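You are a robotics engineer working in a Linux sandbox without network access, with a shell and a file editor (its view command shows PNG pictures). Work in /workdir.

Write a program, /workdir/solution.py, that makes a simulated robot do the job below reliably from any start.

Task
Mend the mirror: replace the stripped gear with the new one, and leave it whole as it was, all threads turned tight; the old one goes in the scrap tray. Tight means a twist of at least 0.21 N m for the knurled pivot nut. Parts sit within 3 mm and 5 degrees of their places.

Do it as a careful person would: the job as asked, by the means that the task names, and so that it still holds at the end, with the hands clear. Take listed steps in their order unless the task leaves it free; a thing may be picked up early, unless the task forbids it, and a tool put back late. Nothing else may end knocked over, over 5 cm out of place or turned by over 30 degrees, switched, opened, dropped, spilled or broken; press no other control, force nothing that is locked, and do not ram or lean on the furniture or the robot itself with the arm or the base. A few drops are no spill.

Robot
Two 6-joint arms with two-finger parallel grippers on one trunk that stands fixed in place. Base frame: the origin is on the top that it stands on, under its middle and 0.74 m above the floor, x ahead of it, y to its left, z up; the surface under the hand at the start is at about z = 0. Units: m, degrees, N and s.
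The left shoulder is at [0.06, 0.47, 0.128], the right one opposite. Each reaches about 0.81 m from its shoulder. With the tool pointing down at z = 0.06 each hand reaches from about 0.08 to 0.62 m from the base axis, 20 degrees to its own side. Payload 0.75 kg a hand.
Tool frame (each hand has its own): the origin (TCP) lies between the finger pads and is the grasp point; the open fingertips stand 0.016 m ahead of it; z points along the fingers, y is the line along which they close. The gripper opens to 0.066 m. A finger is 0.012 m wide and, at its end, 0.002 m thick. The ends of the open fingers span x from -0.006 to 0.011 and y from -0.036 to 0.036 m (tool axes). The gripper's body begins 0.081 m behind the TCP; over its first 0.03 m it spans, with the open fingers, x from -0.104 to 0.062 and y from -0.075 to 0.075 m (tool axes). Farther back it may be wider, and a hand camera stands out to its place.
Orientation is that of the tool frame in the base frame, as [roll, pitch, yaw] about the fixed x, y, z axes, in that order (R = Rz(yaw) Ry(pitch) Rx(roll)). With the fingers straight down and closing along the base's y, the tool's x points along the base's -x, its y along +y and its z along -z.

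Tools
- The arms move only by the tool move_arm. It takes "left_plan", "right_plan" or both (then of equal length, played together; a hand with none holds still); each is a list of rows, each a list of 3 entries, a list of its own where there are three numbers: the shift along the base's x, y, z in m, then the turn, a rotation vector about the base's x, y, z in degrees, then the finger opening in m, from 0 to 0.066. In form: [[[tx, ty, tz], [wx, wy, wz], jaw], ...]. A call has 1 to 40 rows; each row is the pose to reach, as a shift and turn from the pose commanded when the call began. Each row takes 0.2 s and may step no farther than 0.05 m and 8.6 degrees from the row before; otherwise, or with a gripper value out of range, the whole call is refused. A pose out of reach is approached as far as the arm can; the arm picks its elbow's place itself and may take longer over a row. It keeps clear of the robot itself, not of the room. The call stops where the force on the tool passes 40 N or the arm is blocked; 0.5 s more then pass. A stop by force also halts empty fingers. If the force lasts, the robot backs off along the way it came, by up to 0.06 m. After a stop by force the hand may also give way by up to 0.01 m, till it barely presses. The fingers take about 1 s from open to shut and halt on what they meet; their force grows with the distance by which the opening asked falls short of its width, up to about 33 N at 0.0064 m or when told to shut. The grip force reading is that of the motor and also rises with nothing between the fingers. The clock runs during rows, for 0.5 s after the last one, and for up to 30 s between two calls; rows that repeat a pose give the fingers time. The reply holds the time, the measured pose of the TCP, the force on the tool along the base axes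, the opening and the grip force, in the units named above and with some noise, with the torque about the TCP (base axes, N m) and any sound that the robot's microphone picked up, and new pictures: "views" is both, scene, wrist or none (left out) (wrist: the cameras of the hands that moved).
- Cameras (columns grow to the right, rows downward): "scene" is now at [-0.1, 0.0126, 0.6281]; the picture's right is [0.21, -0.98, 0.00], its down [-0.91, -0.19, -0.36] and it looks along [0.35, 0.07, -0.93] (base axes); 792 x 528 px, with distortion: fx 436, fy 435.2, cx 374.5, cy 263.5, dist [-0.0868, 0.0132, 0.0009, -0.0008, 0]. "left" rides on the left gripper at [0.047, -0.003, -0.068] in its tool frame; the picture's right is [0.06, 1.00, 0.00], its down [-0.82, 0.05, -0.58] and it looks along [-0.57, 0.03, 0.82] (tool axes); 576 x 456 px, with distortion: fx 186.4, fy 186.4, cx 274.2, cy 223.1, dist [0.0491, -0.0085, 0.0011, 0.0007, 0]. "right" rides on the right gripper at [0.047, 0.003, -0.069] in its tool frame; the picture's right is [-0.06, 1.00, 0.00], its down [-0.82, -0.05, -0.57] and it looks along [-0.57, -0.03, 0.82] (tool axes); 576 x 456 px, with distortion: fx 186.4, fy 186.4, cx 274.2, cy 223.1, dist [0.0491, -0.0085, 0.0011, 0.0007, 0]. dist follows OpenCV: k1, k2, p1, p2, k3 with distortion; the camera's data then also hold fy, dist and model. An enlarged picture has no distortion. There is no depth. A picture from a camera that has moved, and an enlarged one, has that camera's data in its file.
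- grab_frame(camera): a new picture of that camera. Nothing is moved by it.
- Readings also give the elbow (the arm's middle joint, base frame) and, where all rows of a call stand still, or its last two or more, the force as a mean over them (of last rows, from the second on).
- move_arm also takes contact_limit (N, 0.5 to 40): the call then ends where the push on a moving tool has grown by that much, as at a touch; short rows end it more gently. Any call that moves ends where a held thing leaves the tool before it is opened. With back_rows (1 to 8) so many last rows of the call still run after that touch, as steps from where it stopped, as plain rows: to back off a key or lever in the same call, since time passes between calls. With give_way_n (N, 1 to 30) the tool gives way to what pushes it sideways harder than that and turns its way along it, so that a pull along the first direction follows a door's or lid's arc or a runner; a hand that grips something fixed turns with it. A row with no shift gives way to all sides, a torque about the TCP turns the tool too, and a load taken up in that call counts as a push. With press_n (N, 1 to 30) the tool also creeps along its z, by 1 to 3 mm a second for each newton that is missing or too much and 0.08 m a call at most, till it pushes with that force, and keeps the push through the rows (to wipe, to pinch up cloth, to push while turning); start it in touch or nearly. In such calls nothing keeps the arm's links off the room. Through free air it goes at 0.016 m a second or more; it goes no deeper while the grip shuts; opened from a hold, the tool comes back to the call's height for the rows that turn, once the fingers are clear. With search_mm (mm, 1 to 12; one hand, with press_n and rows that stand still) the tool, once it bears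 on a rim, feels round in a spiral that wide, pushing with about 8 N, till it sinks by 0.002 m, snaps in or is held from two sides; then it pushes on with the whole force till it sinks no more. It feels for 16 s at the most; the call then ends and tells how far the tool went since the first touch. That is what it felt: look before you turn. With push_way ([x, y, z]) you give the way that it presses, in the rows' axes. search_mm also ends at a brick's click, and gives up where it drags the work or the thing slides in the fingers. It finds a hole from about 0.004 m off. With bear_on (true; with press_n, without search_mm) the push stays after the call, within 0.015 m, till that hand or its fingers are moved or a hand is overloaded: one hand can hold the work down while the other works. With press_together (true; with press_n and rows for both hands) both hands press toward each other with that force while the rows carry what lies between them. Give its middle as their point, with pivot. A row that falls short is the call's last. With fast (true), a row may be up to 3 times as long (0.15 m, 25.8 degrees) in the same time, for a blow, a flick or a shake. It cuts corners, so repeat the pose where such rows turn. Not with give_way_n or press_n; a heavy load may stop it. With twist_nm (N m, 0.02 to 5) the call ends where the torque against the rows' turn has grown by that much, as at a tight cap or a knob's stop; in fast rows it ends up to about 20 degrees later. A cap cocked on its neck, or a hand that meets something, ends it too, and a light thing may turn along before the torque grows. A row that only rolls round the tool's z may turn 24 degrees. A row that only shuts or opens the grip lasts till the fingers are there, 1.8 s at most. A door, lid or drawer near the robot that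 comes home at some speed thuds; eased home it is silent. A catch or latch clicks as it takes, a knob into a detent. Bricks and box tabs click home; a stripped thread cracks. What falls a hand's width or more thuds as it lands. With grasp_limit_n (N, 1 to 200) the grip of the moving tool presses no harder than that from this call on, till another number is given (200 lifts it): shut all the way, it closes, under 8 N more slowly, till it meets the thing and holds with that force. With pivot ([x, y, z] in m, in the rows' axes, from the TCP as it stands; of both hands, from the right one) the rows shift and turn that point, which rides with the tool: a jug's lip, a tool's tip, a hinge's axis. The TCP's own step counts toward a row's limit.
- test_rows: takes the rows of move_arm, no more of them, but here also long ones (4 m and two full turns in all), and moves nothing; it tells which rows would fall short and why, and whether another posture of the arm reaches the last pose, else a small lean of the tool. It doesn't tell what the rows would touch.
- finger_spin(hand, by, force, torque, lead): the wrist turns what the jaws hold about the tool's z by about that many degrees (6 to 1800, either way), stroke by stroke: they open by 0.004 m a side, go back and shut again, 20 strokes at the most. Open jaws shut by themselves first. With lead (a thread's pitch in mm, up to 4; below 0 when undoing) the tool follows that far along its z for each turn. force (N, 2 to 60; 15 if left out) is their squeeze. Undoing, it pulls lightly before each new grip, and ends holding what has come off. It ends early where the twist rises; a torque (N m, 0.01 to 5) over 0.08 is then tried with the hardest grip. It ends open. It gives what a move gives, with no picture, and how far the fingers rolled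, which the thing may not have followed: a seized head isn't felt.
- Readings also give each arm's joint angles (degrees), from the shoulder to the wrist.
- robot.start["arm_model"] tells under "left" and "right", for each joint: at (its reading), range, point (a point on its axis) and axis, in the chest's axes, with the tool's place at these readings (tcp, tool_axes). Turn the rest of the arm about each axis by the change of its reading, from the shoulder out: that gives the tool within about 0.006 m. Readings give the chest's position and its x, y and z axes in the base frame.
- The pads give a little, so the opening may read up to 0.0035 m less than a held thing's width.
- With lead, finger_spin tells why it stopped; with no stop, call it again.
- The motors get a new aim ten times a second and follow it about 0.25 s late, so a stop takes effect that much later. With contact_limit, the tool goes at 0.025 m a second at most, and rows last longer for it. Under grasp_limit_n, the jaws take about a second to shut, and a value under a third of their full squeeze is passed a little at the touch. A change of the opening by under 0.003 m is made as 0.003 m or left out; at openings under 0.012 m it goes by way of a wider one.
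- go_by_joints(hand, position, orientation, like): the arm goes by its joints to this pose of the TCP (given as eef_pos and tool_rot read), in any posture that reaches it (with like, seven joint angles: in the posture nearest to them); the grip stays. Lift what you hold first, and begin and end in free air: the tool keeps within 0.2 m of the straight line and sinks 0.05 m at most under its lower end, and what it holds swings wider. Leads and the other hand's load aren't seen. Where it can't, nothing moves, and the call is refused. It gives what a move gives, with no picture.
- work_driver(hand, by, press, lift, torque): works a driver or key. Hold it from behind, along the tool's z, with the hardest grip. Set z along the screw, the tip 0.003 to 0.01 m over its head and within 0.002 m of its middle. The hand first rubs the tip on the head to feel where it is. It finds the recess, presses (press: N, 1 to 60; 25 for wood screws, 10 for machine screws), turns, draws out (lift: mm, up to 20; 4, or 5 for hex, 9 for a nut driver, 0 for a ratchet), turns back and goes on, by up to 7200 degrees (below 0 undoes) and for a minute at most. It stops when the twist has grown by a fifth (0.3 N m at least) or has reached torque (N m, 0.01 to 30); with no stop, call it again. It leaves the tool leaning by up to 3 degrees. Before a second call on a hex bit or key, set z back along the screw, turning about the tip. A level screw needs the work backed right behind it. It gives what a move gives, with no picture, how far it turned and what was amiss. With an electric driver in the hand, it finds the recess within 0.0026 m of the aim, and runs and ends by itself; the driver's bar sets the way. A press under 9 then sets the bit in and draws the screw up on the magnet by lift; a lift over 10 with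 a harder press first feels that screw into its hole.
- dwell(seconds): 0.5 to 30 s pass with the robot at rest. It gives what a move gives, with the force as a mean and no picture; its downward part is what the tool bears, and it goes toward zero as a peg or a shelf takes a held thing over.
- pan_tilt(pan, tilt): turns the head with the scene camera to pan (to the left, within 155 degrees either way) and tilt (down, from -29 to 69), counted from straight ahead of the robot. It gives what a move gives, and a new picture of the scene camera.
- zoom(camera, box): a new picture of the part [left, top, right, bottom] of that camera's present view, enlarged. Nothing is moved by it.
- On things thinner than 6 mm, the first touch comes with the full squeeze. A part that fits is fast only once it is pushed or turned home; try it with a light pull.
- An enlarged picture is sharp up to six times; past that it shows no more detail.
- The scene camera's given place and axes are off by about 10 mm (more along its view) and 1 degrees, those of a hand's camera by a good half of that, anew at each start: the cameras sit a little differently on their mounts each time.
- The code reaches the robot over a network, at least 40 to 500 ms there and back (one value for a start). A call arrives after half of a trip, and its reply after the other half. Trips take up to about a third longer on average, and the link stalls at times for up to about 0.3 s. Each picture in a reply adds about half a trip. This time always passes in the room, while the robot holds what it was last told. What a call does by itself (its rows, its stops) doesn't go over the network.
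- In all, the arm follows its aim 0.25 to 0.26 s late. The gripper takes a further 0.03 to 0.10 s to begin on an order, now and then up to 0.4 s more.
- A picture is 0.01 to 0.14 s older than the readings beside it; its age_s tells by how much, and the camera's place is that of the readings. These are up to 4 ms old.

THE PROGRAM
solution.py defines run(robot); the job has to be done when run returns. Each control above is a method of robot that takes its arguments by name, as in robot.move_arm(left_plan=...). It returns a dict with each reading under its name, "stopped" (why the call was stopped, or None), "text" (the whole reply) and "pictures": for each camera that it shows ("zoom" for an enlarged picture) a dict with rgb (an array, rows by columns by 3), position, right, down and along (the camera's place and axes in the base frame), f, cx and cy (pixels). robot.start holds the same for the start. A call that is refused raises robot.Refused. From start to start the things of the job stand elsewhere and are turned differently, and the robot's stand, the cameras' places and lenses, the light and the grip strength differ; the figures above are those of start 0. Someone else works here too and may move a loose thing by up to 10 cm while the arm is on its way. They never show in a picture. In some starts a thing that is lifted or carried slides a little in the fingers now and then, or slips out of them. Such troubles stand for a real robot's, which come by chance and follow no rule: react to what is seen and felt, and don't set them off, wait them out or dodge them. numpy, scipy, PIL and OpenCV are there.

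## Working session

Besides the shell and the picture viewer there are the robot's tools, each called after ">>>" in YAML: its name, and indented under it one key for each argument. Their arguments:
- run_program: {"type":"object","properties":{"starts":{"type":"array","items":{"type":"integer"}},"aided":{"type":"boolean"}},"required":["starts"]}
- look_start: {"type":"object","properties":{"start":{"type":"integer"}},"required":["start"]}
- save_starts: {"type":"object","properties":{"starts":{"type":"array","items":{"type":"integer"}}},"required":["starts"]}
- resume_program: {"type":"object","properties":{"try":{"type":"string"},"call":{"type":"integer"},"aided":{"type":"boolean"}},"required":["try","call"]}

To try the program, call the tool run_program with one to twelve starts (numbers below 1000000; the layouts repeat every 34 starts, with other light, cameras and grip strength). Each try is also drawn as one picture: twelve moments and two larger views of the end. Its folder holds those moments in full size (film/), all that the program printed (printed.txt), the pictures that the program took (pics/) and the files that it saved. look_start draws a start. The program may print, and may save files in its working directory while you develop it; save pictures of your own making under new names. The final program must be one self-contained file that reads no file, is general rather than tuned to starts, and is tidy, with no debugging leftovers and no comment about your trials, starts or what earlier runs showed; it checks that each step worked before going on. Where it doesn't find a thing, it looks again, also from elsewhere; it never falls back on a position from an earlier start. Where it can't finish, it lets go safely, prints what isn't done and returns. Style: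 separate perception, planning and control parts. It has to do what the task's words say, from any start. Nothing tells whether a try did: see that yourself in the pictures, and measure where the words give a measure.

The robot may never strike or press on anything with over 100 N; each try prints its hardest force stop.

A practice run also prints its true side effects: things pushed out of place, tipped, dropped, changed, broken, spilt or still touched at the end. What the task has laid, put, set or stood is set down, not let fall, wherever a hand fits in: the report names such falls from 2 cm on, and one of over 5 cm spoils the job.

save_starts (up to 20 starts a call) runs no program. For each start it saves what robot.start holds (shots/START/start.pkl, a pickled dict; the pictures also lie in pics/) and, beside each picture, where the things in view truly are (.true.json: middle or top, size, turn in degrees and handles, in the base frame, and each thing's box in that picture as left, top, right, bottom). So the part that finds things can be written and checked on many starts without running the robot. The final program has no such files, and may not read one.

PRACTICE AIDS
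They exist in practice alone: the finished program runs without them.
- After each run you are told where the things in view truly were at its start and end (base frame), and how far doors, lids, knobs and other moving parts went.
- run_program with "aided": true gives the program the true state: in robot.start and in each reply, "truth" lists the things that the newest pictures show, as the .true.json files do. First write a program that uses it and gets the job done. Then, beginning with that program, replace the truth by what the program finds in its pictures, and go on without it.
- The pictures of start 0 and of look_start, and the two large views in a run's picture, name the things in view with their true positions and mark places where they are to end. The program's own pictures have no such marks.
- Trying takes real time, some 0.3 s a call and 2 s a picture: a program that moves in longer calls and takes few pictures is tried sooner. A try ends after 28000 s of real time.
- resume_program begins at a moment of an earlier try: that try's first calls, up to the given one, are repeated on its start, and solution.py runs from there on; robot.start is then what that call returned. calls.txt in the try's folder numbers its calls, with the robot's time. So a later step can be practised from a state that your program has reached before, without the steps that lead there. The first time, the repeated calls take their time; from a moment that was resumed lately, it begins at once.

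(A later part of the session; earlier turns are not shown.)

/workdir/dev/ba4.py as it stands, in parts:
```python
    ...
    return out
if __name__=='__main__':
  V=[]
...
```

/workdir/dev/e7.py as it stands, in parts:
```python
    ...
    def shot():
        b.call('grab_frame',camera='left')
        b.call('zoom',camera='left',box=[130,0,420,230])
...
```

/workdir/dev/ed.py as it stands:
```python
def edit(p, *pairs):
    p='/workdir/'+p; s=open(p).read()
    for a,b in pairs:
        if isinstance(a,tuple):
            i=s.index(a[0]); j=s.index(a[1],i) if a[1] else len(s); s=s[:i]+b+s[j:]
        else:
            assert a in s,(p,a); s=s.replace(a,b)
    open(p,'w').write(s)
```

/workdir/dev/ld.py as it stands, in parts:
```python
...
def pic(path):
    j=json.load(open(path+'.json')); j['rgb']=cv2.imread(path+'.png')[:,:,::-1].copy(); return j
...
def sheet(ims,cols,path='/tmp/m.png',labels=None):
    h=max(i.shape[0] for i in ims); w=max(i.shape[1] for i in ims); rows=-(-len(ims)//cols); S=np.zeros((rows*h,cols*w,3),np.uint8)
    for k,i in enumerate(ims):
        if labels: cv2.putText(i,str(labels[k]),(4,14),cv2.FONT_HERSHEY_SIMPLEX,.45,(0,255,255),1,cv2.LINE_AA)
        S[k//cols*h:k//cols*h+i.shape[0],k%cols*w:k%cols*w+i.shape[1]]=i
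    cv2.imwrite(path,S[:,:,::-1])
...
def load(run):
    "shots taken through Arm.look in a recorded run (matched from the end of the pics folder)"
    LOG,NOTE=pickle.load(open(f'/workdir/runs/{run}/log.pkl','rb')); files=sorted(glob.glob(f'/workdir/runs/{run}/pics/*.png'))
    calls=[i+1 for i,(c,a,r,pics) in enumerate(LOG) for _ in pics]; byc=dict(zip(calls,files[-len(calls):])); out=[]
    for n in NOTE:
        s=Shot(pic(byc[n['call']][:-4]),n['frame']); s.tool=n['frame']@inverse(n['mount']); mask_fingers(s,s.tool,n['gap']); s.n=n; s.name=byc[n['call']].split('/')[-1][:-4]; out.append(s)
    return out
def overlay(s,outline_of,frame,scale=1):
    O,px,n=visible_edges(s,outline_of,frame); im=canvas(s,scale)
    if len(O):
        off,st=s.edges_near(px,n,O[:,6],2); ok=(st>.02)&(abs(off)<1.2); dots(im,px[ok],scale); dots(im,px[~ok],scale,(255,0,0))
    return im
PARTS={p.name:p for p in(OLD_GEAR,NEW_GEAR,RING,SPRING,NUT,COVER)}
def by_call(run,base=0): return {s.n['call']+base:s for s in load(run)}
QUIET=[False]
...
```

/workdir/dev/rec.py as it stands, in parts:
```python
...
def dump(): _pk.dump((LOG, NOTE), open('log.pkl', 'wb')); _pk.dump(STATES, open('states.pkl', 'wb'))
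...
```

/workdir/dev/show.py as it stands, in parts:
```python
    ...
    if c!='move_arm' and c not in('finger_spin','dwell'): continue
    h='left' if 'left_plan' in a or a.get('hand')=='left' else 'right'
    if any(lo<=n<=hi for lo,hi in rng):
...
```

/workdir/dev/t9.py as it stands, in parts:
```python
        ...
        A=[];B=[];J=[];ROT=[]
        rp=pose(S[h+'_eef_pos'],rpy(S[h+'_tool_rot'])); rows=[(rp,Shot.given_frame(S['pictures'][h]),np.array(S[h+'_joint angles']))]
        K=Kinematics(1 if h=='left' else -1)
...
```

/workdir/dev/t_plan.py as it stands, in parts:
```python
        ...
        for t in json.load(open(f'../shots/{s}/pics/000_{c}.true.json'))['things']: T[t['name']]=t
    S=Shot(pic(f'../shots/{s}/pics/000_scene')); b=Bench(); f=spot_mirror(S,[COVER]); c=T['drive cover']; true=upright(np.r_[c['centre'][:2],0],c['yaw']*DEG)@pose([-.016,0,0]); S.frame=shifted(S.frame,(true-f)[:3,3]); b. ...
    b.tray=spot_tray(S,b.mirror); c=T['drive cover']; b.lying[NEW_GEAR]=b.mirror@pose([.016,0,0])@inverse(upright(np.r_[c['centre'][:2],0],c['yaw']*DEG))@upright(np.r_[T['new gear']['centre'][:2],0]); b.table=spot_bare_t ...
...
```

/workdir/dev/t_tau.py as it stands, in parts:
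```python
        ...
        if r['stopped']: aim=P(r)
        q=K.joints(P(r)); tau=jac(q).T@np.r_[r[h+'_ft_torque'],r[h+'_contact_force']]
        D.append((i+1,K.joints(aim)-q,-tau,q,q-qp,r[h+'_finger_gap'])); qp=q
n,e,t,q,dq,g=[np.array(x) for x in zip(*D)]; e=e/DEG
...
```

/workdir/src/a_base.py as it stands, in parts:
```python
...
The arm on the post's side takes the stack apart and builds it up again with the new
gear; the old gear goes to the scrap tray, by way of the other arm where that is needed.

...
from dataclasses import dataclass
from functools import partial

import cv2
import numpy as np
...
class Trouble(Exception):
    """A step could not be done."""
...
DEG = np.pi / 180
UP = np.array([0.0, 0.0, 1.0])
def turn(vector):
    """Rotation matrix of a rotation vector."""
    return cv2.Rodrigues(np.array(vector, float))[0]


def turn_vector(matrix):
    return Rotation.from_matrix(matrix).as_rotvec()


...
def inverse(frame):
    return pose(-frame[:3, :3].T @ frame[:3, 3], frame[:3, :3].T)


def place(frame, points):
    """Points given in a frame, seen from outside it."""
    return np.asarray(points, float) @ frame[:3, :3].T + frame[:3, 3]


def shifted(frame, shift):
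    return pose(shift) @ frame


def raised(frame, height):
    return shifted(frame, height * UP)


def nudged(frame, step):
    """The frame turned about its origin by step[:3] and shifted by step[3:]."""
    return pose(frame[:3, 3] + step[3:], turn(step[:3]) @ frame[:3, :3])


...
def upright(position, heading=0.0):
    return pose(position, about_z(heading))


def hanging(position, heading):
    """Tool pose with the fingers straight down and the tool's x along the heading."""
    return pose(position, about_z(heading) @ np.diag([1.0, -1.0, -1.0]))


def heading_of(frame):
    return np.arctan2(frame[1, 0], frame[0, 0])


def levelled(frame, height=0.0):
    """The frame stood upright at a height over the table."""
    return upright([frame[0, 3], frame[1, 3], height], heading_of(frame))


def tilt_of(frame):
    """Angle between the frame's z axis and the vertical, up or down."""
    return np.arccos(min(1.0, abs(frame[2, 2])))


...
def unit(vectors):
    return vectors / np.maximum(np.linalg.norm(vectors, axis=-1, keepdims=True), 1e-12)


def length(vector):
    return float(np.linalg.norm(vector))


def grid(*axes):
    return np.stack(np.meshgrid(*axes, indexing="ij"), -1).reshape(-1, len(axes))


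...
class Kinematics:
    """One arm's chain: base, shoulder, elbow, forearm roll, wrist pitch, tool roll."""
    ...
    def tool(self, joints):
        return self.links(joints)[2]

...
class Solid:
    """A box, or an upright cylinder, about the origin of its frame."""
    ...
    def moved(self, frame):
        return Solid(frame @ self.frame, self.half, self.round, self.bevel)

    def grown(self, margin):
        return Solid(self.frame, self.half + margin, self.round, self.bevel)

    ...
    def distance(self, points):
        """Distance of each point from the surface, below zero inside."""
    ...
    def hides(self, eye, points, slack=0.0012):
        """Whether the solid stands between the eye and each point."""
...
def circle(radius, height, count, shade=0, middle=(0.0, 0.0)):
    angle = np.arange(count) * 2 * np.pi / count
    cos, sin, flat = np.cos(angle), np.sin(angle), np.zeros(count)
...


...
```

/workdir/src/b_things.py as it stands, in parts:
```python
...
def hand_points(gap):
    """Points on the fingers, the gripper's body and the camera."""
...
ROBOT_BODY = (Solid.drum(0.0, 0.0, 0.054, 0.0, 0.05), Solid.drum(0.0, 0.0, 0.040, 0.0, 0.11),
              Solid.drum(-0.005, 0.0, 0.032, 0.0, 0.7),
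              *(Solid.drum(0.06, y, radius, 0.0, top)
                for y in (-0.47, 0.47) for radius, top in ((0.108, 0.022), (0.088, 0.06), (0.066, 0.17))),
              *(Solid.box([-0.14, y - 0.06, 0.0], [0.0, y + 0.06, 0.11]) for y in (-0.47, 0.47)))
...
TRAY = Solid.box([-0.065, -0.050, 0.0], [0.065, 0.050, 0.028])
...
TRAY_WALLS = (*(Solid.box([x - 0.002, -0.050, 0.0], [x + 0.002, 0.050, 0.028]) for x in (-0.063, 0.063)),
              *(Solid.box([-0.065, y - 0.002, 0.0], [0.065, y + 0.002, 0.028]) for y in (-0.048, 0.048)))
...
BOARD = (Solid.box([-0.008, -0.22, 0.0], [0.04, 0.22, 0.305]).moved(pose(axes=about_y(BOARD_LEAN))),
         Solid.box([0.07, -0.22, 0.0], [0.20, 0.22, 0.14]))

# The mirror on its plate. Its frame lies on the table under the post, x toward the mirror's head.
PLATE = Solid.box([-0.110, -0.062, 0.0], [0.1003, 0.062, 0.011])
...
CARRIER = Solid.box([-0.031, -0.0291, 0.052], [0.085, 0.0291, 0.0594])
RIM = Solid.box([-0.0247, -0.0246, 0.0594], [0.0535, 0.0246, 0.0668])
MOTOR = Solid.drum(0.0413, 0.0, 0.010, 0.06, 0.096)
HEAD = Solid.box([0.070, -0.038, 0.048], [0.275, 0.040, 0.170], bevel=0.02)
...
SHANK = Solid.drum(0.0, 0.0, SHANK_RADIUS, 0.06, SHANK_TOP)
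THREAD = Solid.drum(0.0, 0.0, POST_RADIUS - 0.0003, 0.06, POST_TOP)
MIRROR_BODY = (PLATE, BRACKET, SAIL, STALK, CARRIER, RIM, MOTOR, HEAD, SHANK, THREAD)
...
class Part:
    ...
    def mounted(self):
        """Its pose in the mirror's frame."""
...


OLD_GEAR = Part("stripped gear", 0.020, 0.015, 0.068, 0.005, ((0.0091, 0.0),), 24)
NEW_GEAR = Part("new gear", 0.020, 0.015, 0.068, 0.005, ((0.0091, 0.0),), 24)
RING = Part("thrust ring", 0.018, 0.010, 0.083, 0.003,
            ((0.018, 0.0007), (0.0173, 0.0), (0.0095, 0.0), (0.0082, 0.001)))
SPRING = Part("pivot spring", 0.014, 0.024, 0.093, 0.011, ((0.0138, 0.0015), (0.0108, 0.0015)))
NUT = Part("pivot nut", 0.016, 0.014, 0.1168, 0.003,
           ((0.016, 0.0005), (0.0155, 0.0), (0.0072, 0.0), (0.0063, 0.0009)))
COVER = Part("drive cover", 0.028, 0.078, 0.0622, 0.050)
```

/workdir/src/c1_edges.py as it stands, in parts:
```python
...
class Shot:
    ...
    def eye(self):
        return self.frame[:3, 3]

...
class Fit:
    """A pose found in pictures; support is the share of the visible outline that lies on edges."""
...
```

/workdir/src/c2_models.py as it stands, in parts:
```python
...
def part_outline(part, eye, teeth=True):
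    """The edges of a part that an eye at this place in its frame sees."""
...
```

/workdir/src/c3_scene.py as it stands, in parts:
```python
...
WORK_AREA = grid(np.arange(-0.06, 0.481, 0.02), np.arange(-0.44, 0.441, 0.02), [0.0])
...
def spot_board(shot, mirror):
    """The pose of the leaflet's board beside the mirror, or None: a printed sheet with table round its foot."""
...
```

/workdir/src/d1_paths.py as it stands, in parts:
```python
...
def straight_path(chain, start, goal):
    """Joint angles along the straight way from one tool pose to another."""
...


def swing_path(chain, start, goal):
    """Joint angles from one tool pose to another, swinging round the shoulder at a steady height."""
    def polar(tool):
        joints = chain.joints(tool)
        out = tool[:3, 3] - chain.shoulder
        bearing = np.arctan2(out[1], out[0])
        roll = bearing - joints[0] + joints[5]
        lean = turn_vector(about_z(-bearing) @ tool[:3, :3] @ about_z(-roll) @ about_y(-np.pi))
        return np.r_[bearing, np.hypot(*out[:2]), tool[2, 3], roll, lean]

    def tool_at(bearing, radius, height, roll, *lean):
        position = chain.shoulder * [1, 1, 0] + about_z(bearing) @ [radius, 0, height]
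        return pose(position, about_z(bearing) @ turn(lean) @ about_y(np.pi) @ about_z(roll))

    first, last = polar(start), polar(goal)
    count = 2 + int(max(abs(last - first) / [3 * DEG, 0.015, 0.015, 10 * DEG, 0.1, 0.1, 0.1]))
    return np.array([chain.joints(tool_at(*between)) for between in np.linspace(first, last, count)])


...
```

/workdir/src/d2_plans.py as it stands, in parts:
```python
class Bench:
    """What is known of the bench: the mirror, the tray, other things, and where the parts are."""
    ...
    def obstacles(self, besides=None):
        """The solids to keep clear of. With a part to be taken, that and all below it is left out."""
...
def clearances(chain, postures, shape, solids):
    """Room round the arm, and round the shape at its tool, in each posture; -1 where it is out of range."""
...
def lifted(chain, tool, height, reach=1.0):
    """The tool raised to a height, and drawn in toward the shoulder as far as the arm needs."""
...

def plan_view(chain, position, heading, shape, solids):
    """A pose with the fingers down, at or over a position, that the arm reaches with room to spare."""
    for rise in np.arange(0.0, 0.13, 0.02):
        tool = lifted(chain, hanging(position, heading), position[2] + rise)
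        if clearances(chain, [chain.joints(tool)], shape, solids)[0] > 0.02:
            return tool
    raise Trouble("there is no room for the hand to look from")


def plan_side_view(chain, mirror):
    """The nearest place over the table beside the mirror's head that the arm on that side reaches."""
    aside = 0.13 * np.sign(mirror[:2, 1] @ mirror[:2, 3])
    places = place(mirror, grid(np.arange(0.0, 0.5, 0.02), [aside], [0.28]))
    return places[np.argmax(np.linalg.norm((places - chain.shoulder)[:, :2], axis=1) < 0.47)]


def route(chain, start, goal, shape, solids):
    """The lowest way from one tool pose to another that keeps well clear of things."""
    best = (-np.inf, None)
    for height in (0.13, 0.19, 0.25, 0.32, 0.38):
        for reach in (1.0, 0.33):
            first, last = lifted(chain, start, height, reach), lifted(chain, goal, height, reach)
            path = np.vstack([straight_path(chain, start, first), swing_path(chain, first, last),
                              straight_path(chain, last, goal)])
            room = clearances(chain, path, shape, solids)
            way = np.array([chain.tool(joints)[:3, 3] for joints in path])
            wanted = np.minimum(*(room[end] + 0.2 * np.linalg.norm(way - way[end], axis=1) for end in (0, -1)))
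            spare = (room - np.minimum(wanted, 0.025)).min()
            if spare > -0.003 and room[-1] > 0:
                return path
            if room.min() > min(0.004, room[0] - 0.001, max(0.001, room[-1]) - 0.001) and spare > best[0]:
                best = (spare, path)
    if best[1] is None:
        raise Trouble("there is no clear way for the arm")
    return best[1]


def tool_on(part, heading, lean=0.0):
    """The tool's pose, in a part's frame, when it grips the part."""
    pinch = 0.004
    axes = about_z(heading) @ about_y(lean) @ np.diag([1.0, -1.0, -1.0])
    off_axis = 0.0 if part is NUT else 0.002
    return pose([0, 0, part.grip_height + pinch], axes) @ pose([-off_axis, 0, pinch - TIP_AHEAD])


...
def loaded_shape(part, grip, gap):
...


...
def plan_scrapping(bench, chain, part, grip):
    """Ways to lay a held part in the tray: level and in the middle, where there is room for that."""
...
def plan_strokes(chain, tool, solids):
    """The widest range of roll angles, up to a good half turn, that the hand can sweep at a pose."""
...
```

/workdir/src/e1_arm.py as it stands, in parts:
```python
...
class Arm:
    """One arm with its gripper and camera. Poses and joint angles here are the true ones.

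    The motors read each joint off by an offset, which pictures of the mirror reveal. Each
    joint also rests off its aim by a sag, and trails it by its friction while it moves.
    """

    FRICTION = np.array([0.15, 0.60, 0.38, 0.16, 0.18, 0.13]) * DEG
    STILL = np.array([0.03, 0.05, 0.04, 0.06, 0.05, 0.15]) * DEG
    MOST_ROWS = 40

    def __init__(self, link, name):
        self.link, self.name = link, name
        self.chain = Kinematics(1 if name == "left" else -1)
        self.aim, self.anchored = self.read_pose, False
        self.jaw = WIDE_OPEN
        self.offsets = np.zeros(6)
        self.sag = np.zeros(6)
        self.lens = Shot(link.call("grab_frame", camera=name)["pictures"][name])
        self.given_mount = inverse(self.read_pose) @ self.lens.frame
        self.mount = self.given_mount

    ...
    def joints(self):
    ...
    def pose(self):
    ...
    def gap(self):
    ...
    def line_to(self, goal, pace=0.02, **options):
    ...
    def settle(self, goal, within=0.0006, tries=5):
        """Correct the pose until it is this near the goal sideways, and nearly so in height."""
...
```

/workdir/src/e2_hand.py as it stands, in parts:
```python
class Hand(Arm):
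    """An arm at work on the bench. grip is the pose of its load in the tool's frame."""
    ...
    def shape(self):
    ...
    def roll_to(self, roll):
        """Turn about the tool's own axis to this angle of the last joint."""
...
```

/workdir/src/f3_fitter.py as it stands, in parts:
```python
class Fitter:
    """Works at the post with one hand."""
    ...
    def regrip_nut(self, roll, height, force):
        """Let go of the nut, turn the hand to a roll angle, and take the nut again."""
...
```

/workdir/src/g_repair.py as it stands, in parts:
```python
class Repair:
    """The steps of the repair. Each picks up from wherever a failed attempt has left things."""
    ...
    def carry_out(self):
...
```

```bash
cd /workdir/dev && cat > mock.py <<'EOF'
"""kinematic mock: whole job with perception replaced by truth; finds planning dead ends. usage: mock.py k0 k1 (k<20: known layouts, else random)"""
from ld import *
VERB=[False]; LOGS=[]
def note(*a,quiet=False):
    if a[0]=='TROUBLE': LOGS.append('%s: %s'%(STEP[0],a[1]))
STEP=['']
def mark(job,name,index=0): STEP[0]=name
def layout(k):
    if k<20:
        T={}
        for c in('scene','left','right'):
            for t in json.load(open(f'/workdir/shots/{k}/pics/000_{c}.true.json'))['things']: T[t['name']]=t
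        c=T['drive cover']; m=upright(np.r_[c['centre'][:2],0],c['yaw']*DEG)@pose([-.016,0,0])
        t=T.get('scrap tray') or T['scrap']; tray=upright(np.r_[(t.get('centre') or t['top'])[:2],0],t['yaw']*DEG); gear=upright(np.r_[T['new gear']['centre'][:2],0])
        S=Shot(pic(f'/workdir/shots/{k}/pics/000_scene')); f=REAL['spot_mirror'](S,[COVER]); S.frame=shifted(S.frame,(m-f)[:3,3]); board=REAL['spot_board'](S,m)
        return m,tray,gear,board
    r=np.random.default_rng(k)
    while True:
        if r.random()<.5: m=upright([r.choice([.135,.135,.185,.115]),r.choice([0,.1,.1,.2,.05,.15,.25]),0],-np.pi/2)
        else: m=upright([r.choice([.115,.165,.215,.265]),r.choice([-.05,-.1,-.15,-.2,-.25,0]),0],np.pi/2)
        tray=m@upright([r.uniform(.25,.43),r.uniform(-.13,.13),0],r.uniform(-40,40)*DEG); gear=m@upright([r.uniform(-.27,.16),r.uniform(-.14,.14),0])
        board=m@upright([r.uniform(-.08,.09),r.uniform(.13,.29),0],np.pi/2+r.uniform(-20,20)*DEG)
        if heading_of(m)>0: board=m@upright([r.uniform(-.08,.09),m[0,3]+r.uniform(.08,.2),0],np.pi/2+r.uniform(-20,20)*DEG)
        sol=[*ROBOT_BODY,*(s.moved(m) for s in MIRROR_BODY),*(s.moved(board) for s in BOARD)]; g=gear[:3,3]
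        fl=place(tray,grid([-.065,0,.065],[-.05,0,.05],[.014]))
        if min(s.distance(g+.007*UP) for s in sol+[TRAY.moved(tray)])<.045 or min(s.distance(fl).min() for s in sol)<.01 or min(g[0],tray[0,3])<0.0: continue
        if min(s.moved(board).distance(place(m,grid([-.11,0,.1,.27],[-.06,.06],[.01,.1]))).min() for s in BOARD)<.03: continue
        if HEAD.moved(m).distance(tray[:3,3]+.1*UP)<.035: continue
        sh=Kinematics(1 if heading_of(m)<0 else -1).shoulder
        if length((m[:3,3]-sh)[:2])>.5 or length((tray[:3,3]-sh*[1,-1,1])[:2])>.45 or length((g-sh)[:2])>.5: continue
        return m,tray,gear,board
REAL=dict(spot_mirror=spot_mirror,spot_board=spot_board)
class W: pass
class Robot:
    class Refused(Exception): pass
    def __init__(s):
        s.cmd={'left':hanging([.33,.44,.3],np.pi),'right':hanging([.3,-.47,.32],np.pi)}; s.gap={'left':.066,'right':.066}; s.held={}; s.calls=0; s.worst=(1,''); s.start=s.reply(); s.rows=0
    def reply(s):
        s.calls+=1; r={'stopped':None,'clock':0,'pictures':{k:None for k in('left','right','scene','zoom')}}
        for h,p in s.cmd.items():
            r.update({h+'_eef_pos':p[:3,3],h+'_tool_rot':Rotation.from_matrix(p[:3,:3]).as_euler('xyz',degrees=True),h+'_finger_gap':s.gap[h],h+'_joint angles':np.zeros(7),h+'_contact_force':np.zeros(3),h+'_ft_torque':np.zeros(3)})
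        return r
    def __getattr__(s,n): return lambda **a:s.reply()
    def move_arm(s,**a):
        h='left' if 'left_plan' in a else 'right'; K=Kinematics(1 if h=='left' else -1); c0=s.cmd[h]; P=[]; prev=np.zeros(6)
        for t,w,j in a[h+'_plan']:
            d=np.r_[np.array(w)*DEG,t]; roll=abs(unit(turn_vector(turn(d[:3])@turn(prev[:3]).T))@c0[:3,2])>.99
            if length(d[3:]-prev[3:])>.05 or length(turn_vector(turn(d[:3])@turn(prev[:3]).T))>(24 if roll else 8.6)*DEG: raise s.Refused('row too long')
            prev=d; P.append(K.joints(nudged(c0,d))); s.rows+=1
        s.cmd[h]=tool=K.tool(P[-1])
        if length((tool-nudged(c0,d))[:3,3])>.002: LOGS.append('%s: short by %.3f'%(STEP[0],length((tool-nudged(c0,d))[:3,3])))
        if h in s.held:
            p,g=s.held[h]; W.parts[p]=tool@g
            if j>0: del s.held[h]; W.parts[p]=W.settle(p,W.parts[p]); s.gap[h]=j
        elif j==0:
            p=min(W.parts,key=lambda p:length(place(W.parts[p],(p.grip_height+.016)*UP)-tool[:3,3])); s.held[h]=(p,inverse(tool)@W.parts[p]); s.gap[h]=2*p.radius-.001
        else: s.gap[h]=j
        sol=[*ROBOT_BODY,*(x.moved(W.m) for x in MIRROR_BODY if x not in(SHANK,THREAD,RIM,MOTOR,CARRIER)),*(x.moved(W.tray) for x in TRAY_WALLS),*([] if W.board is None else (x.moved(W.board) for x in BOARD))]
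        P=P[::2]+P[-1:]; room=clearances(K,P,hand_points(s.gap[h]),sol).min()
        if room<s.worst[0]: s.worst=(room,STEP[0])
        return s.reply()
def floor_of(p,f):
    l=inverse(W.m)@f
    if length((l-p.mounted)[:2,3])<.004 and not(p is OLD_GEAR and W.on(COVER)): return p.seat
    if W.on(COVER) and length((l-COVER.mounted)[:2,3])<.03: return .1402
    if TRAY.moved(W.tray).distance(f[:3,3]*[1,1,0]+.01*UP)<0: return .004
    return 0.
W.on=lambda p:length((inverse(W.m)@W.parts[p]-p.mounted)[:3,3])<.004
W.settle=lambda p,f:levelled(f,floor_of(p,f))
class Shot:
    def __init__(s,*a): s.frame=np.eye(4)
    given_frame=staticmethod(lambda p:np.eye(4))
    def mask_out(s,*a): pass
    def within(s,f): s.tool=f; return s
Arm.look=lambda s,points=None:Shot(); Arm.calibrate_camera=lambda s:True; Arm.aim_for=lambda s,j,m=0:s.chain.tool(j); Arm.anchor=lambda s:(setattr(s,'aim',s.read_pose),setattr(s,'anchored',True))
zoom_box=lambda *a:None; Hand.level_by=lambda s,seen,*a:seen
spot_mirror=lambda *a:W.m; spot_board=lambda *a:W.board; spot_tray=lambda *a:W.tray
find_mirror=fit_mirror=lambda *a:Fit(W.m,.9,200); find_part=lambda shot,p,*a,**k:Fit(W.parts[p],.9,200); spot_likely_places=lambda shot,p,*a:[W.parts[p]]
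fit_held=lambda shot,p,g:Fit(inverse(shot.tool)@W.parts[p],.9,200); height_on_post=lambda shot,m,p:p.seat if W.on(p) else None
def spot_bare_table(shot,solids):
    x0,x1=(-.085,.7) if heading_of(W.m)<0 else(-.4,W.m[0,3]+.225); eye=np.array([-.1,0,.628]); around=np.vstack([circle(r,0,8)[:,:3] for r in(.015,.032)]); P=(WORK_AREA[:,None]+around).reshape(-1,3)
    hid=np.any([s.grown(.012).hides(eye,P) for s in solids if s.top<.6],0).reshape(len(WORK_AREA),-1); off=((P[:,0]<x0)|(P[:,0]>x1)).reshape(len(WORK_AREA),-1)
    return np.where((off&~hid).any(1),-1,~hid.any(1))
def feel_down(s,goal,h=0):
    f=s.pose@s.grip; d=f[2,3]-s.load.radius*np.sin(tilt_of(f))-(.127 if s.load is NUT and floor_of(NUT,f)>.1 else floor_of(s.load,f)); s.line_to(raised(s.pose,-min(d,s.pose[2,3]-goal[2,3]))); return s.pose[2,3]-goal[2,3]
Hand.feel_down=feel_down
def unscrew(s,height):
    h=s.hand; lo,hi=plan_strokes(h.chain,h.pose,s.bench.obstacles(NUT)); W.info.append('stroke %.0f'%np.degrees(hi-lo)); s.regrip_nut(hi,height,200); h.roll_to(lo)
def screw_on(s):
    h=s.hand; lo,hi=plan_strokes(h.chain,h.pose,s.bench.obstacles()); h.roll_to(hi); s.bench.mounted.append(NUT); s.regrip_nut(lo,NUT.seat,18)
Fitter.unscrew=unscrew; Fitter.screw_on=screw_on; Fitter.press_cover=lambda s:None
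def trial(k):
    W.m,W.tray,gear,W.board=layout(k); W.parts={p:W.m@p.mounted for p in(OLD_GEAR,RING,SPRING,NUT,COVER)}; W.parts[NEW_GEAR]=gear; W.info=[]; LOGS.clear()
    r=Robot(); t0=time.time(); job=Repair(r); import io,contextlib; o=io.StringIO()
    with contextlib.redirect_stdout(o): job.carry_out()
    ok=o.getvalue().startswith('The mirror'); I=inverse(W.m)
    print(k,'OK ' if ok else 'BAD',W.m[:2,3].round(2),'tray',(I@W.tray)[:2,3].round(2),'gear',(I@gear)[:2,3].round(2),'calls',r.calls,'rows',r.rows,'room %.0f'%(r.worst[0]*1e3),r.worst[1][:18],*W.info,'%.0fs'%(time.time()-t0),list(dict.fromkeys(LOGS)) or '',flush=True)
    return job
if __name__=='__main__':
    for a in sys.argv[1:]:
        for k in(range(*map(int,a.split(':'))) if ':' in a else [int(a)]): trial(k)
EOF
export OMP_NUM_THREADS=1 OPENBLAS_NUM_THREADS=1; (python3 mock.py 0:10 > /tmp/a.txt 2>&1 & python3 mock.py 10:20 > /tmp/b.txt 2>&1; wait); cat /tmp/a.txt /tmp/b.txt | cut -c1-260
```

```text
Traceback (most recent call last):
  File "/workdir/dev/mock.py", line 101, in <module>
    for k in(range(*map(int,a.split(':'))) if ':' in a else [int(a)]): trial(k)
                                                                       ~~~~~^^^
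  File "/workdir/dev/mock.py", line 93, in trial
    W.m,W.tray,gear,W.board=layout(k); W.parts={p:W.m@p.mounted for p in(OLD_GEAR,RING,SPRING,NUT,COVER)}; W.parts[NEW_GEAR]=gear; W.info=[]; LOGS.clear()
                            ~~~~~~^^^
  File "/workdir/dev/mock.py", line 15, in layout
    S=Shot(pic(f'/workdir/shots/{k}/pics/000_scene')); f=REAL['spot_mirror'](S,[COVER]); S.frame=shifted(S.frame,(m-f)[:3,3]); board=REAL['spot_board'](S,m)
                                                         ~~~~~~~~~~~~~~~~~~~^^^^^^^^^^^
  File "/workdir/src/c3_scene.py", line 65, in spot_mirror
    for area, points in blobs(shot, Colours(shot).blue, 0.14)[:2]:
                                    ~~~~~~~^^^^^^
  File "/workdir/src/c3_scene.py", line 12, in __init__
    logs = np.log(cv2.GaussianBlur(shot.rgb.astype(np.float32), (0, 0), 1.0) + 8)
                                   ^^^^^^^^
AttributeError: 'Shot' object has no attribute 'rgb'
Traceback (most recent call last):
  File "/workdir/dev/mock.py", line 101, in <module>
    for k in(range(*map(int,a.split(':'))) if ':' in a else [int(a)]): trial(k)
                                                                       ~~~~~^^^
  File "/workdir/dev/mock.py", line 93, in trial
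    W.m,W.tray,gear,W.board=layout(k); W.parts={p:W.m@p.mounted for p in(OLD_GEAR,RING,SPRING,NUT,COVER)}; W.parts[NEW_GEAR]=gear; W.info=[]; LOGS.clear()
                            ~~~~~~^^^
  File "/workdir/dev/mock.py", line 15, in layout
    S=Shot(pic(f'/workdir/shots/{k}/pics/000_scene')); f=REAL['spot_mirror'](S,[COVER]); S.frame=shifted(S.frame,(m-f)[:3,3]); board=REAL['spot_board'](S,m)
                                                         ~~~~~~~~~~~~~~~~~~~^^^^^^^^^^^
  File "/workdir/src/c3_scene.py", line 65, in spot_mirror
    for area, points in blobs(shot, Colours(shot).blue, 0.14)[:2]:
                                    ~~~~~~~^^^^^^
  File "/workdir/src/c3_scene.py", line 12, in __init__
    logs = np.log(cv2.GaussianBlur(shot.rgb.astype(np.float32), (0, 0), 1.0) + 8)
                                   ^^^^^^^^
AttributeError: 'Shot' object has no attribute 'rgb'
```

```bash
cd /workdir/dev && cat > mk_layouts.py <<'EOF'
from ld import *
QUIET[0]=True; L={}
for k in range(20):
    T={}
    for c in('scene','left','right'):
        for t in json.load(open(f'/workdir/shots/{k}/pics/000_{c}.true.json'))['things']: T[t['name']]=t
    c=T['drive cover']; m=upright(np.r_[c['centre'][:2],0],c['yaw']*DEG)@pose([-.016,0,0])
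    t=T.get('scrap tray') or T['scrap']; tray=upright(np.r_[(t.get('centre') or t['top'])[:2],0],t['yaw']*DEG); gear=upright(np.r_[T['new gear']['centre'][:2],0])
    S=Shot(pic(f'/workdir/shots/{k}/pics/000_scene')); f=spot_mirror(S,[COVER]); S.frame=shifted(S.frame,(m-f)[:3,3]); board=spot_board(S,m)
    L[k]=(m,tray,gear,board); print(k,None if board is None else ((inverse(m)@board)[:2,3].round(2),round(np.degrees(heading_of(inverse(m)@board)))))
pickle.dump(L,open('/workdir/dev/layouts.pkl','wb'))
EOF
python3 mk_layouts.py | tr '\n' ';'; python3 - <<'EOF'
s=open('mock.py').read()
a=s.index("    if k<20:"); b=s.index("    r=np.random.default_rng(k)")
s=s[:a]+"    if k<20: return pickle.load(open('/workdir/dev/layouts.pkl','rb'))[k]\n"+s[b:]
open('mock.py','w').write(s)
EOF
export OMP_NUM_THREADS=1 OPENBLAS_NUM_THREADS=1; (timeout 500 python3 mock.py 0:10 > /tmp/a.txt 2>&1 & timeout 500 python3 mock.py 10:20 > /tmp/b.txt 2>&1; wait); echo; cat /tmp/a.txt /tmp/b.txt | cut -c1-260
```

```text
0 (array([0.13, 0.23]), 96);1 (array([-0.03,  0.29]), 108);2 (array([-0.04,  0.14]), 108);3 (array([0.15, 0.29]), 108);4 (array([0.03, 0.31]), 96);5 (array([0.02, 0.27]), 96);6 (array([0.11, 0.31]), 104);7 (array([-0.07,  0.22]), 80);8 (array([-0.04,  0.14]), 108);9 (array([-0.03,  0.14]), 88);10 (array([-0.04,  0.21]), 88);11 (array([-0.11,  0.31]), 88);12 (array([-0.04,  0.24]), 104);13 (array([0.08, 0.2 ]), 104);14 (array([0.06, 0.26]), 88);15 (array([0.1 , 0.22]), 104);16 None;17 (array([0.04, 0.29]), 84);18 (array([0.  , 0.14]), 104);19 (array([0.13, 0.3 ]), 96);
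Traceback (most recent call last):
  File "/workdir/dev/mock.py", line 94, in <module>
    for k in(range(*map(int,a.split(':'))) if ':' in a else [int(a)]): trial(k)
                                                                       ~~~~~^^^
  File "/workdir/dev/mock.py", line 87, in trial
    r=Robot(); t0=time.time(); job=Repair(r); import io,contextlib; o=io.StringIO()
                                   ~~~~~~^^^
  File "/workdir/src/g_repair.py", line 10, in __init__
    self.hands = [Hand(self.link, name, self.bench) for name in ("left", "right")]
                  ~~~~^^^^^^^^^^^^^^^^^^^^^^^^^^^^^
  File "/workdir/src/e2_hand.py", line 10, in __init__
    super().__init__(link, name)
    ~~~~~~~~~~~~~~~~^^^^^^^^^^^^
  File "/workdir/src/e1_arm.py", line 42, in __init__
    self.lens = Shot(link.call("grab_frame", camera=name)["pictures"][name])
                ~~~~^^^^^^^^^^^^^^^^^^^^^^^^^^^^^^^^^^^^^^^^^^^^^^^^^^^^^^^^
  File "/workdir/src/c1_edges.py", line 10, in __init__
    self.rgb = np.asarray(picture["rgb"])
                          ~~~~~~~^^^^^^^
TypeError: 'NoneType' object is not subscriptable
Traceback (most recent call last):
  File "/workdir/dev/mock.py", line 94, in <module>
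    for k in(range(*map(int,a.split(':'))) if ':' in a else [int(a)]): trial(k)
                                                                       ~~~~~^^^
  File "/workdir/dev/mock.py", line 87, in trial
    r=Robot(); t0=time.time(); job=Repair(r); import io,contextlib; o=io.StringIO()
                                   ~~~~~~^^^
  File "/workdir/src/g_repair.py", line 10, in __init__
    self.hands = [Hand(self.link, name, self.bench) for name in ("left", "right")]
                  ~~~~^^^^^^^^^^^^^^^^^^^^^^^^^^^^^
  File "/workdir/src/e2_hand.py", line 10, in __init__
    super().__init__(link, name)
    ~~~~~~~~~~~~~~~~^^^^^^^^^^^^
  File "/workdir/src/e1_arm.py", line 42, in __init__
    self.lens = Shot(link.call("grab_frame", camera=name)["pictures"][name])
                ~~~~^^^^^^^^^^^^^^^^^^^^^^^^^^^^^^^^^^^^^^^^^^^^^^^^^^^^^^^^
  File "/workdir/src/c1_edges.py", line 10, in __init__
    self.rgb = np.asarray(picture["rgb"])
                          ~~~~~~~^^^^^^^
TypeError: 'NoneType' object is not subscriptable
```

```bash
cd /workdir/dev && sed -i "s|^from ld import \*|exec(open('/workdir/dev/ld.py').read())|" mock.py && export OMP_NUM_THREADS=1 OPENBLAS_NUM_THREADS=1; (timeout 540 python3 mock.py 0:10 > /tmp/a.txt 2>&1 & timeout 540 python3 mock.py 10:20 > /tmp/b.txt 2>&1; wait); cat /tmp/a.txt /tmp/b.txt | cut -c1-260 | tail -40
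```

```text
0 OK  [0.14 0.1 ] tray [0.26 0.09] gear [-0.15 -0.06] calls 164 rows 952 room -0 take off the strip stroke 220 10s 
1 OK  [0.14 0.1 ] tray [ 0.31 -0.01] gear [0.03 0.14] calls 165 rows 1003 room -0 put on the new gea stroke 220 9s 
2 OK  [0.14 0.  ] tray [0.32 0.11] gear [-0.2  -0.08] calls 179 rows 1170 room -0 put on the new gea stroke 220 43s 
3 OK  [0.14 0.1 ] tray [0.26 0.12] gear [-0.15  0.06] calls 164 rows 972 room -0 put on the new gea stroke 220 11s 
4 OK  [0.14 0.1 ] tray [ 0.34 -0.09] gear [-0.16 -0.1 ] calls 164 rows 1034 room -0 put on the new gea stroke 220 15s 
5 OK  [ 0.16 -0.15] tray [0.28 0.05] gear [-0.2   0.03] calls 166 rows 1089 room -0 put on the new gea stroke 220 9s 
6 OK  [ 0.16 -0.1 ] tray [ 0.32 -0.03] gear [-0.23  0.07] calls 165 rows 1001 room -0 take off the strip stroke 220 9s 
7 OK  [0.14 0.1 ] tray [ 0.31 -0.13] gear [-0.15 -0.11] calls 165 rows 1058 room -0 take off the strip stroke 220 17s 
8 OK  [0.14 0.1 ] tray [0.3  0.12] gear [-0.17 -0.09] calls 164 rows 977 room -0 take off the strip stroke 220 23s 
9 OK  [0.14 0.1 ] tray [ 0.33 -0.06] gear [-0.14  0.07] calls 178 rows 1073 room -0 put on the new gea stroke 220 32s 
10 BAD [ 0.12 -0.05] tray [ 0.32 -0.11] gear [-0.17  0.06] calls 18 rows 47 room 30 look over the benc 0s ['look over the bench: there is no room for the hand to look from']
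11 OK  [ 0.22 -0.15] tray [0.37 0.07] gear [ 0.01 -0.12] calls 164 rows 1016 room -0 take off the strip stroke 220 15s 
12 OK  [0.14 0.2 ] tray [0.41 0.01] gear [ 0.05 -0.09] calls 179 rows 1112 room -0 take off the strip stroke 220 17s 
13 OK  [0.14 0.1 ] tray [ 0.33 -0.01] gear [-0.15 -0.06] calls 164 rows 999 room -0 put on the new gea stroke 220 11s 
14 OK  [ 0.16 -0.1 ] tray [0.34 0.05] gear [ 0.15 -0.11] calls 178 rows 1094 room -0 put on the new gea stroke 220 16s 
15 OK  [0.14 0.  ] tray [ 0.27 -0.07] gear [-0.24  0.07] calls 167 rows 1037 room -0 put on the new gea stroke 220 9s 
16 OK  [ 0.22 -0.15] tray [0.42 0.07] gear [-0.25 -0.04] calls 164 rows 981 room -0 take off the strip stroke 220 15s 
17 OK  [ 0.16 -0.1 ] tray [0.37 0.11] gear [-0.21 -0.12] calls 164 rows 1025 room -0 put on the new gea stroke 220 15s 
18 OK  [0.14 0.1 ] tray [ 0.3  -0.07] gear [-0.26  0.05] calls 179 rows 1157 room -0 put on the new gea stroke 220 38s 
19 OK  [ 0.16 -0.25] tray [0.39 0.04] gear [-0.1  -0.09] calls 165 rows 1087 room -0 take off the strip stroke 220 15s 
```

```bash
cd /workdir/dev && cat > t10.py <<'EOF'
from ld import *
LOG,NOTE=pickle.load(open('/workdir/runs/025_start9/log.pkl','rb')); d=pickle.loads(pickle.load(open('/workdir/runs/025_start9/states.pkl','rb'))[463])
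b=Bench(); b.mirror,b.tray,b.clutter,b.table=d['mirror'],d['tray'],[Solid(*s) for s in d['clutter']],d['table'].astype(int); b.mounted=[PARTS[n] for n in d['mounted']]
n=[n for n in NOTE if n['call']==504][0]; tool=n['frame']@inverse(n['mount']); grip=n['grip']; K=Kinematics(-1); shape=loaded_shape(OLD_GEAR,grip,.039)
print(np.degrees(K.joints(tool)).round(), clearances(K,[K.joints(tool)],shape,b.obstacles()))
ch=plan_scrapping(b,K,OLD_GEAR,grip); print([round(c.room*1e3) for c in ch[:15]], np.degrees(K.joints(ch[0].tool)).round())
goal=lifted(K,ch[0].tool,ch[0].tool[2,3]+.09)
for height in (0.13,0.19,0.25,0.32,0.38):
    for reach in (1.0,.33):
        first,last=lifted(K,tool,height,reach),lifted(K,goal,height,reach)
        P=[straight_path(K,tool,first),swing_path(K,first,last),straight_path(K,last,goal)]
        print(height,reach,[ (round(1e3*clearances(K,p,shape,b.obstacles()).min()),len(p)) for p in P], np.degrees(np.vstack(P).max(0)).round(),np.degrees(np.vstack(P).min(0)).round())
print([ (c,r) for c,a,r,p in LOG[503:512] if c=='test_rows'])
EOF
python3 t10.py | cut -c1-400
```

```text
[ 82.  32.  52.   6.  82. -24.] [0.028]
[11, 17, 16, 8, 8, 10, 12, 8, 7, 15, 10, 9, 13, 9, 14] [ 91. -11. 143.   0.  48. -14.]
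0.13 1.0 [(28, 2), (-22, 24), (30, 2)] [ 91.  32. 133.   6.  82. -14.] [ 82. -23.  52.   0.  69. -24.]
0.13 0.33 [(-2, 19), (-12, 12), (30, 2)] [ 91.  32. 133.   7.  82. -14.] [ 82. -23.  52.   0.  67. -26.]
0.19 1.0 [(28, 2), (-9, 24), (30, 8)] [ 91.  32. 133.   6.  83. -14.] [ 82. -25.  52.   0.  69. -24.]
0.19 0.33 [(-2, 19), (-2, 12), (30, 8)] [ 91.  32. 133.   7.  83. -14.] [ 82. -25.  52.   0.  67. -26.]
0.25 1.0 [(28, 7), (-9, 24), (30, 14)] [ 91.  36. 133.   6.  97. -14.] [ 82. -26.  33.   0.  69. -24.]
0.25 0.33 [(5, 20), (20, 12), (30, 14)] [ 91.  32. 133.   6.  95. -14.] [ 82. -26.  52.   0.  69. -25.]
0.32 1.0 [(13, 15), (-2, 20), (30, 21)] [ 91.  32. 133.   6. 108. -14.] [ 82. -26.  33.   0.  69. -24.]
0.32 0.33 [(4, 23), (20, 12), (30, 21)] [ 91.  32. 133.   6. 108. -14.] [ 82. -26.  52.   0.  69. -24.]
0.38 1.0 [(4, 23), (6, 16), (30, 27)] [ 91.  32. 133.   7. 120. -14.] [ 82. -26.  33.   0.  69. -24.]
0.38 0.33 [(4, 27), (20, 12), (30, 27)] [ 91.  32. 133.   6. 120. -14.] [ 82. -26.  52.   0.  69. -24.]
[]
```

```bash
cd /workdir && python3 - <<'EOF'
import sys; sys.path.insert(0,'dev')
from ed import edit
edit('src/a_base.py',("from functools import partial\n","from functools import partial\nfrom itertools import product\n"))
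edit('src/d1_paths.py',
('''def swing_path(chain, start, goal):
    """Joint angles from one tool pose to another, swinging round the shoulder at a steady height."""''',
'''def swing_path(chain, start, goal, detour):
    """Joint angles from one tool pose to another, swinging round the shoulder, and aside by a detour's angle."""'''),
('''    count = 2 + int(max(abs(last - first) / [3 * DEG, 0.015, 0.015, 10 * DEG, 0.1, 0.1, 0.1]))
    return np.array([chain.joints(tool_at(*between)) for between in np.linspace(first, last, count)])
''','''    count = 2 + int(max(abs(last - first) / [3 * DEG, 0.015, 0.015, 10 * DEG, 0.1, 0.1, 0.1]) + abs(detour) / DEG)
    way = np.linspace(first, last, count)
    way[:, 0] += detour * np.sin(np.linspace(0, np.pi, count))
    return np.array([chain.joints(tool_at(*between)) for between in way])
'''))
edit('src/d2_plans.py',
(("def plan_view(","def plan_side_view("),'''def plan_view(chain, position, heading, shape, solids):
    """A pose with the fingers down, at or near a position, that the arm reaches with room to spare."""
    across = np.arange(-0.06, 0.061, 0.02)
    for shift in sorted(grid(across, across, np.arange(0.0, 0.13, 0.02)), key=lambda step: length(step * [2, 2, 1])):
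        tool = lifted(chain, hanging(position + shift, heading), position[2] + shift[2])
        if clearances(chain, [chain.joints(tool)], shape, solids)[0] > 0.025:
            return tool
    raise Trouble("there is no room for the hand to look from")


'''),
(("def route(","def tool_on("),'''def route(chain, start, goal, shape, solids):
    """The lowest and straightest way from one tool pose to another that keeps well clear of things."""
    best = (-np.inf, None)
    detours = np.array([0, 10, -10, 20, -20]) * DEG
    for detour, height, reach in product(detours, (0.13, 0.19, 0.25, 0.32, 0.38), (1.0, 0.33)):
        first, last = lifted(chain, start, height, reach), lifted(chain, goal, height, reach)
        path = np.vstack([straight_path(chain, start, first), swing_path(chain, first, last, detour),
                          straight_path(chain, last, goal)])
        room = clearances(chain, path, shape, solids)
        way = np.array([chain.tool(joints)[:3, 3] for joints in path])
        wanted = np.minimum(*(room[end] + 0.2 * np.linalg.norm(way - way[end], axis=1) for end in (0, -1)))
        spare = (room - np.minimum(wanted, 0.025)).min() - 0.01 * abs(detour)
        if spare > -0.003 - 0.01 * abs(detour) and room[-1] > 0:
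            return path
        if room.min() > min(0.004, room[0] - 0.001, max(0.001, room[-1]) - 0.001) and spare > best[0]:
            best = (spare, path)
    if best[1] is None:
        raise Trouble("there is no clear way for the arm")
    return best[1]


'''))
EOF
cd dev; sed -i 's/if x not in(SHANK,THREAD,RIM,MOTOR,CARRIER))/if x in(HEAD,BRACKET,SAIL,PLATE))/' mock.py
export OMP_NUM_THREADS=1 OPENBLAS_NUM_THREADS=1; python3 mock.py 10 9 | cut -c1-260; (python3 mock.py 100:140 > /tmp/a.txt 2>&1 &)
cat > t_spring.py <<'EOF'
from ld import *
ims=[];labels=[]
for run in sys.argv[1:]:
    for c,s in by_call(run).items():
        if s.n['load']=='pivot spring' and s.rgb.shape[0]>100 and LOGOK(s) if False else s.n['load']=='pivot spring':
            w=s.within(s.tool); f=fit_held(w,SPRING,s.n['grip']); w.free[:]=True
            ims.append(cv2.resize(overlay(w,lambda e:part_outline(SPRING,e),f.frame),None,fx=.7,fy=.7,interpolation=cv2.INTER_AREA)); labels.append('%s %d %.2f sw %.0f'%(run[-7:],c,f.support,np.degrees(np.arcsin(f.frame[0,2]))))
sheet(ims,4,labels=labels)
EOF
python3 t_spring.py 025_start15 025_start7 023_start14
```

```text
10 OK  [ 0.12 -0.05] tray [ 0.32 -0.11] gear [-0.17  0.06] calls 164 rows 1003 room -0 put on the new gea stroke 190 13s 
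9 OK  [0.14 0.1 ] tray [ 0.33 -0.06] gear [-0.14  0.07] calls 178 rows 1068 room -0 put on the new gea stroke 220 27s 
```

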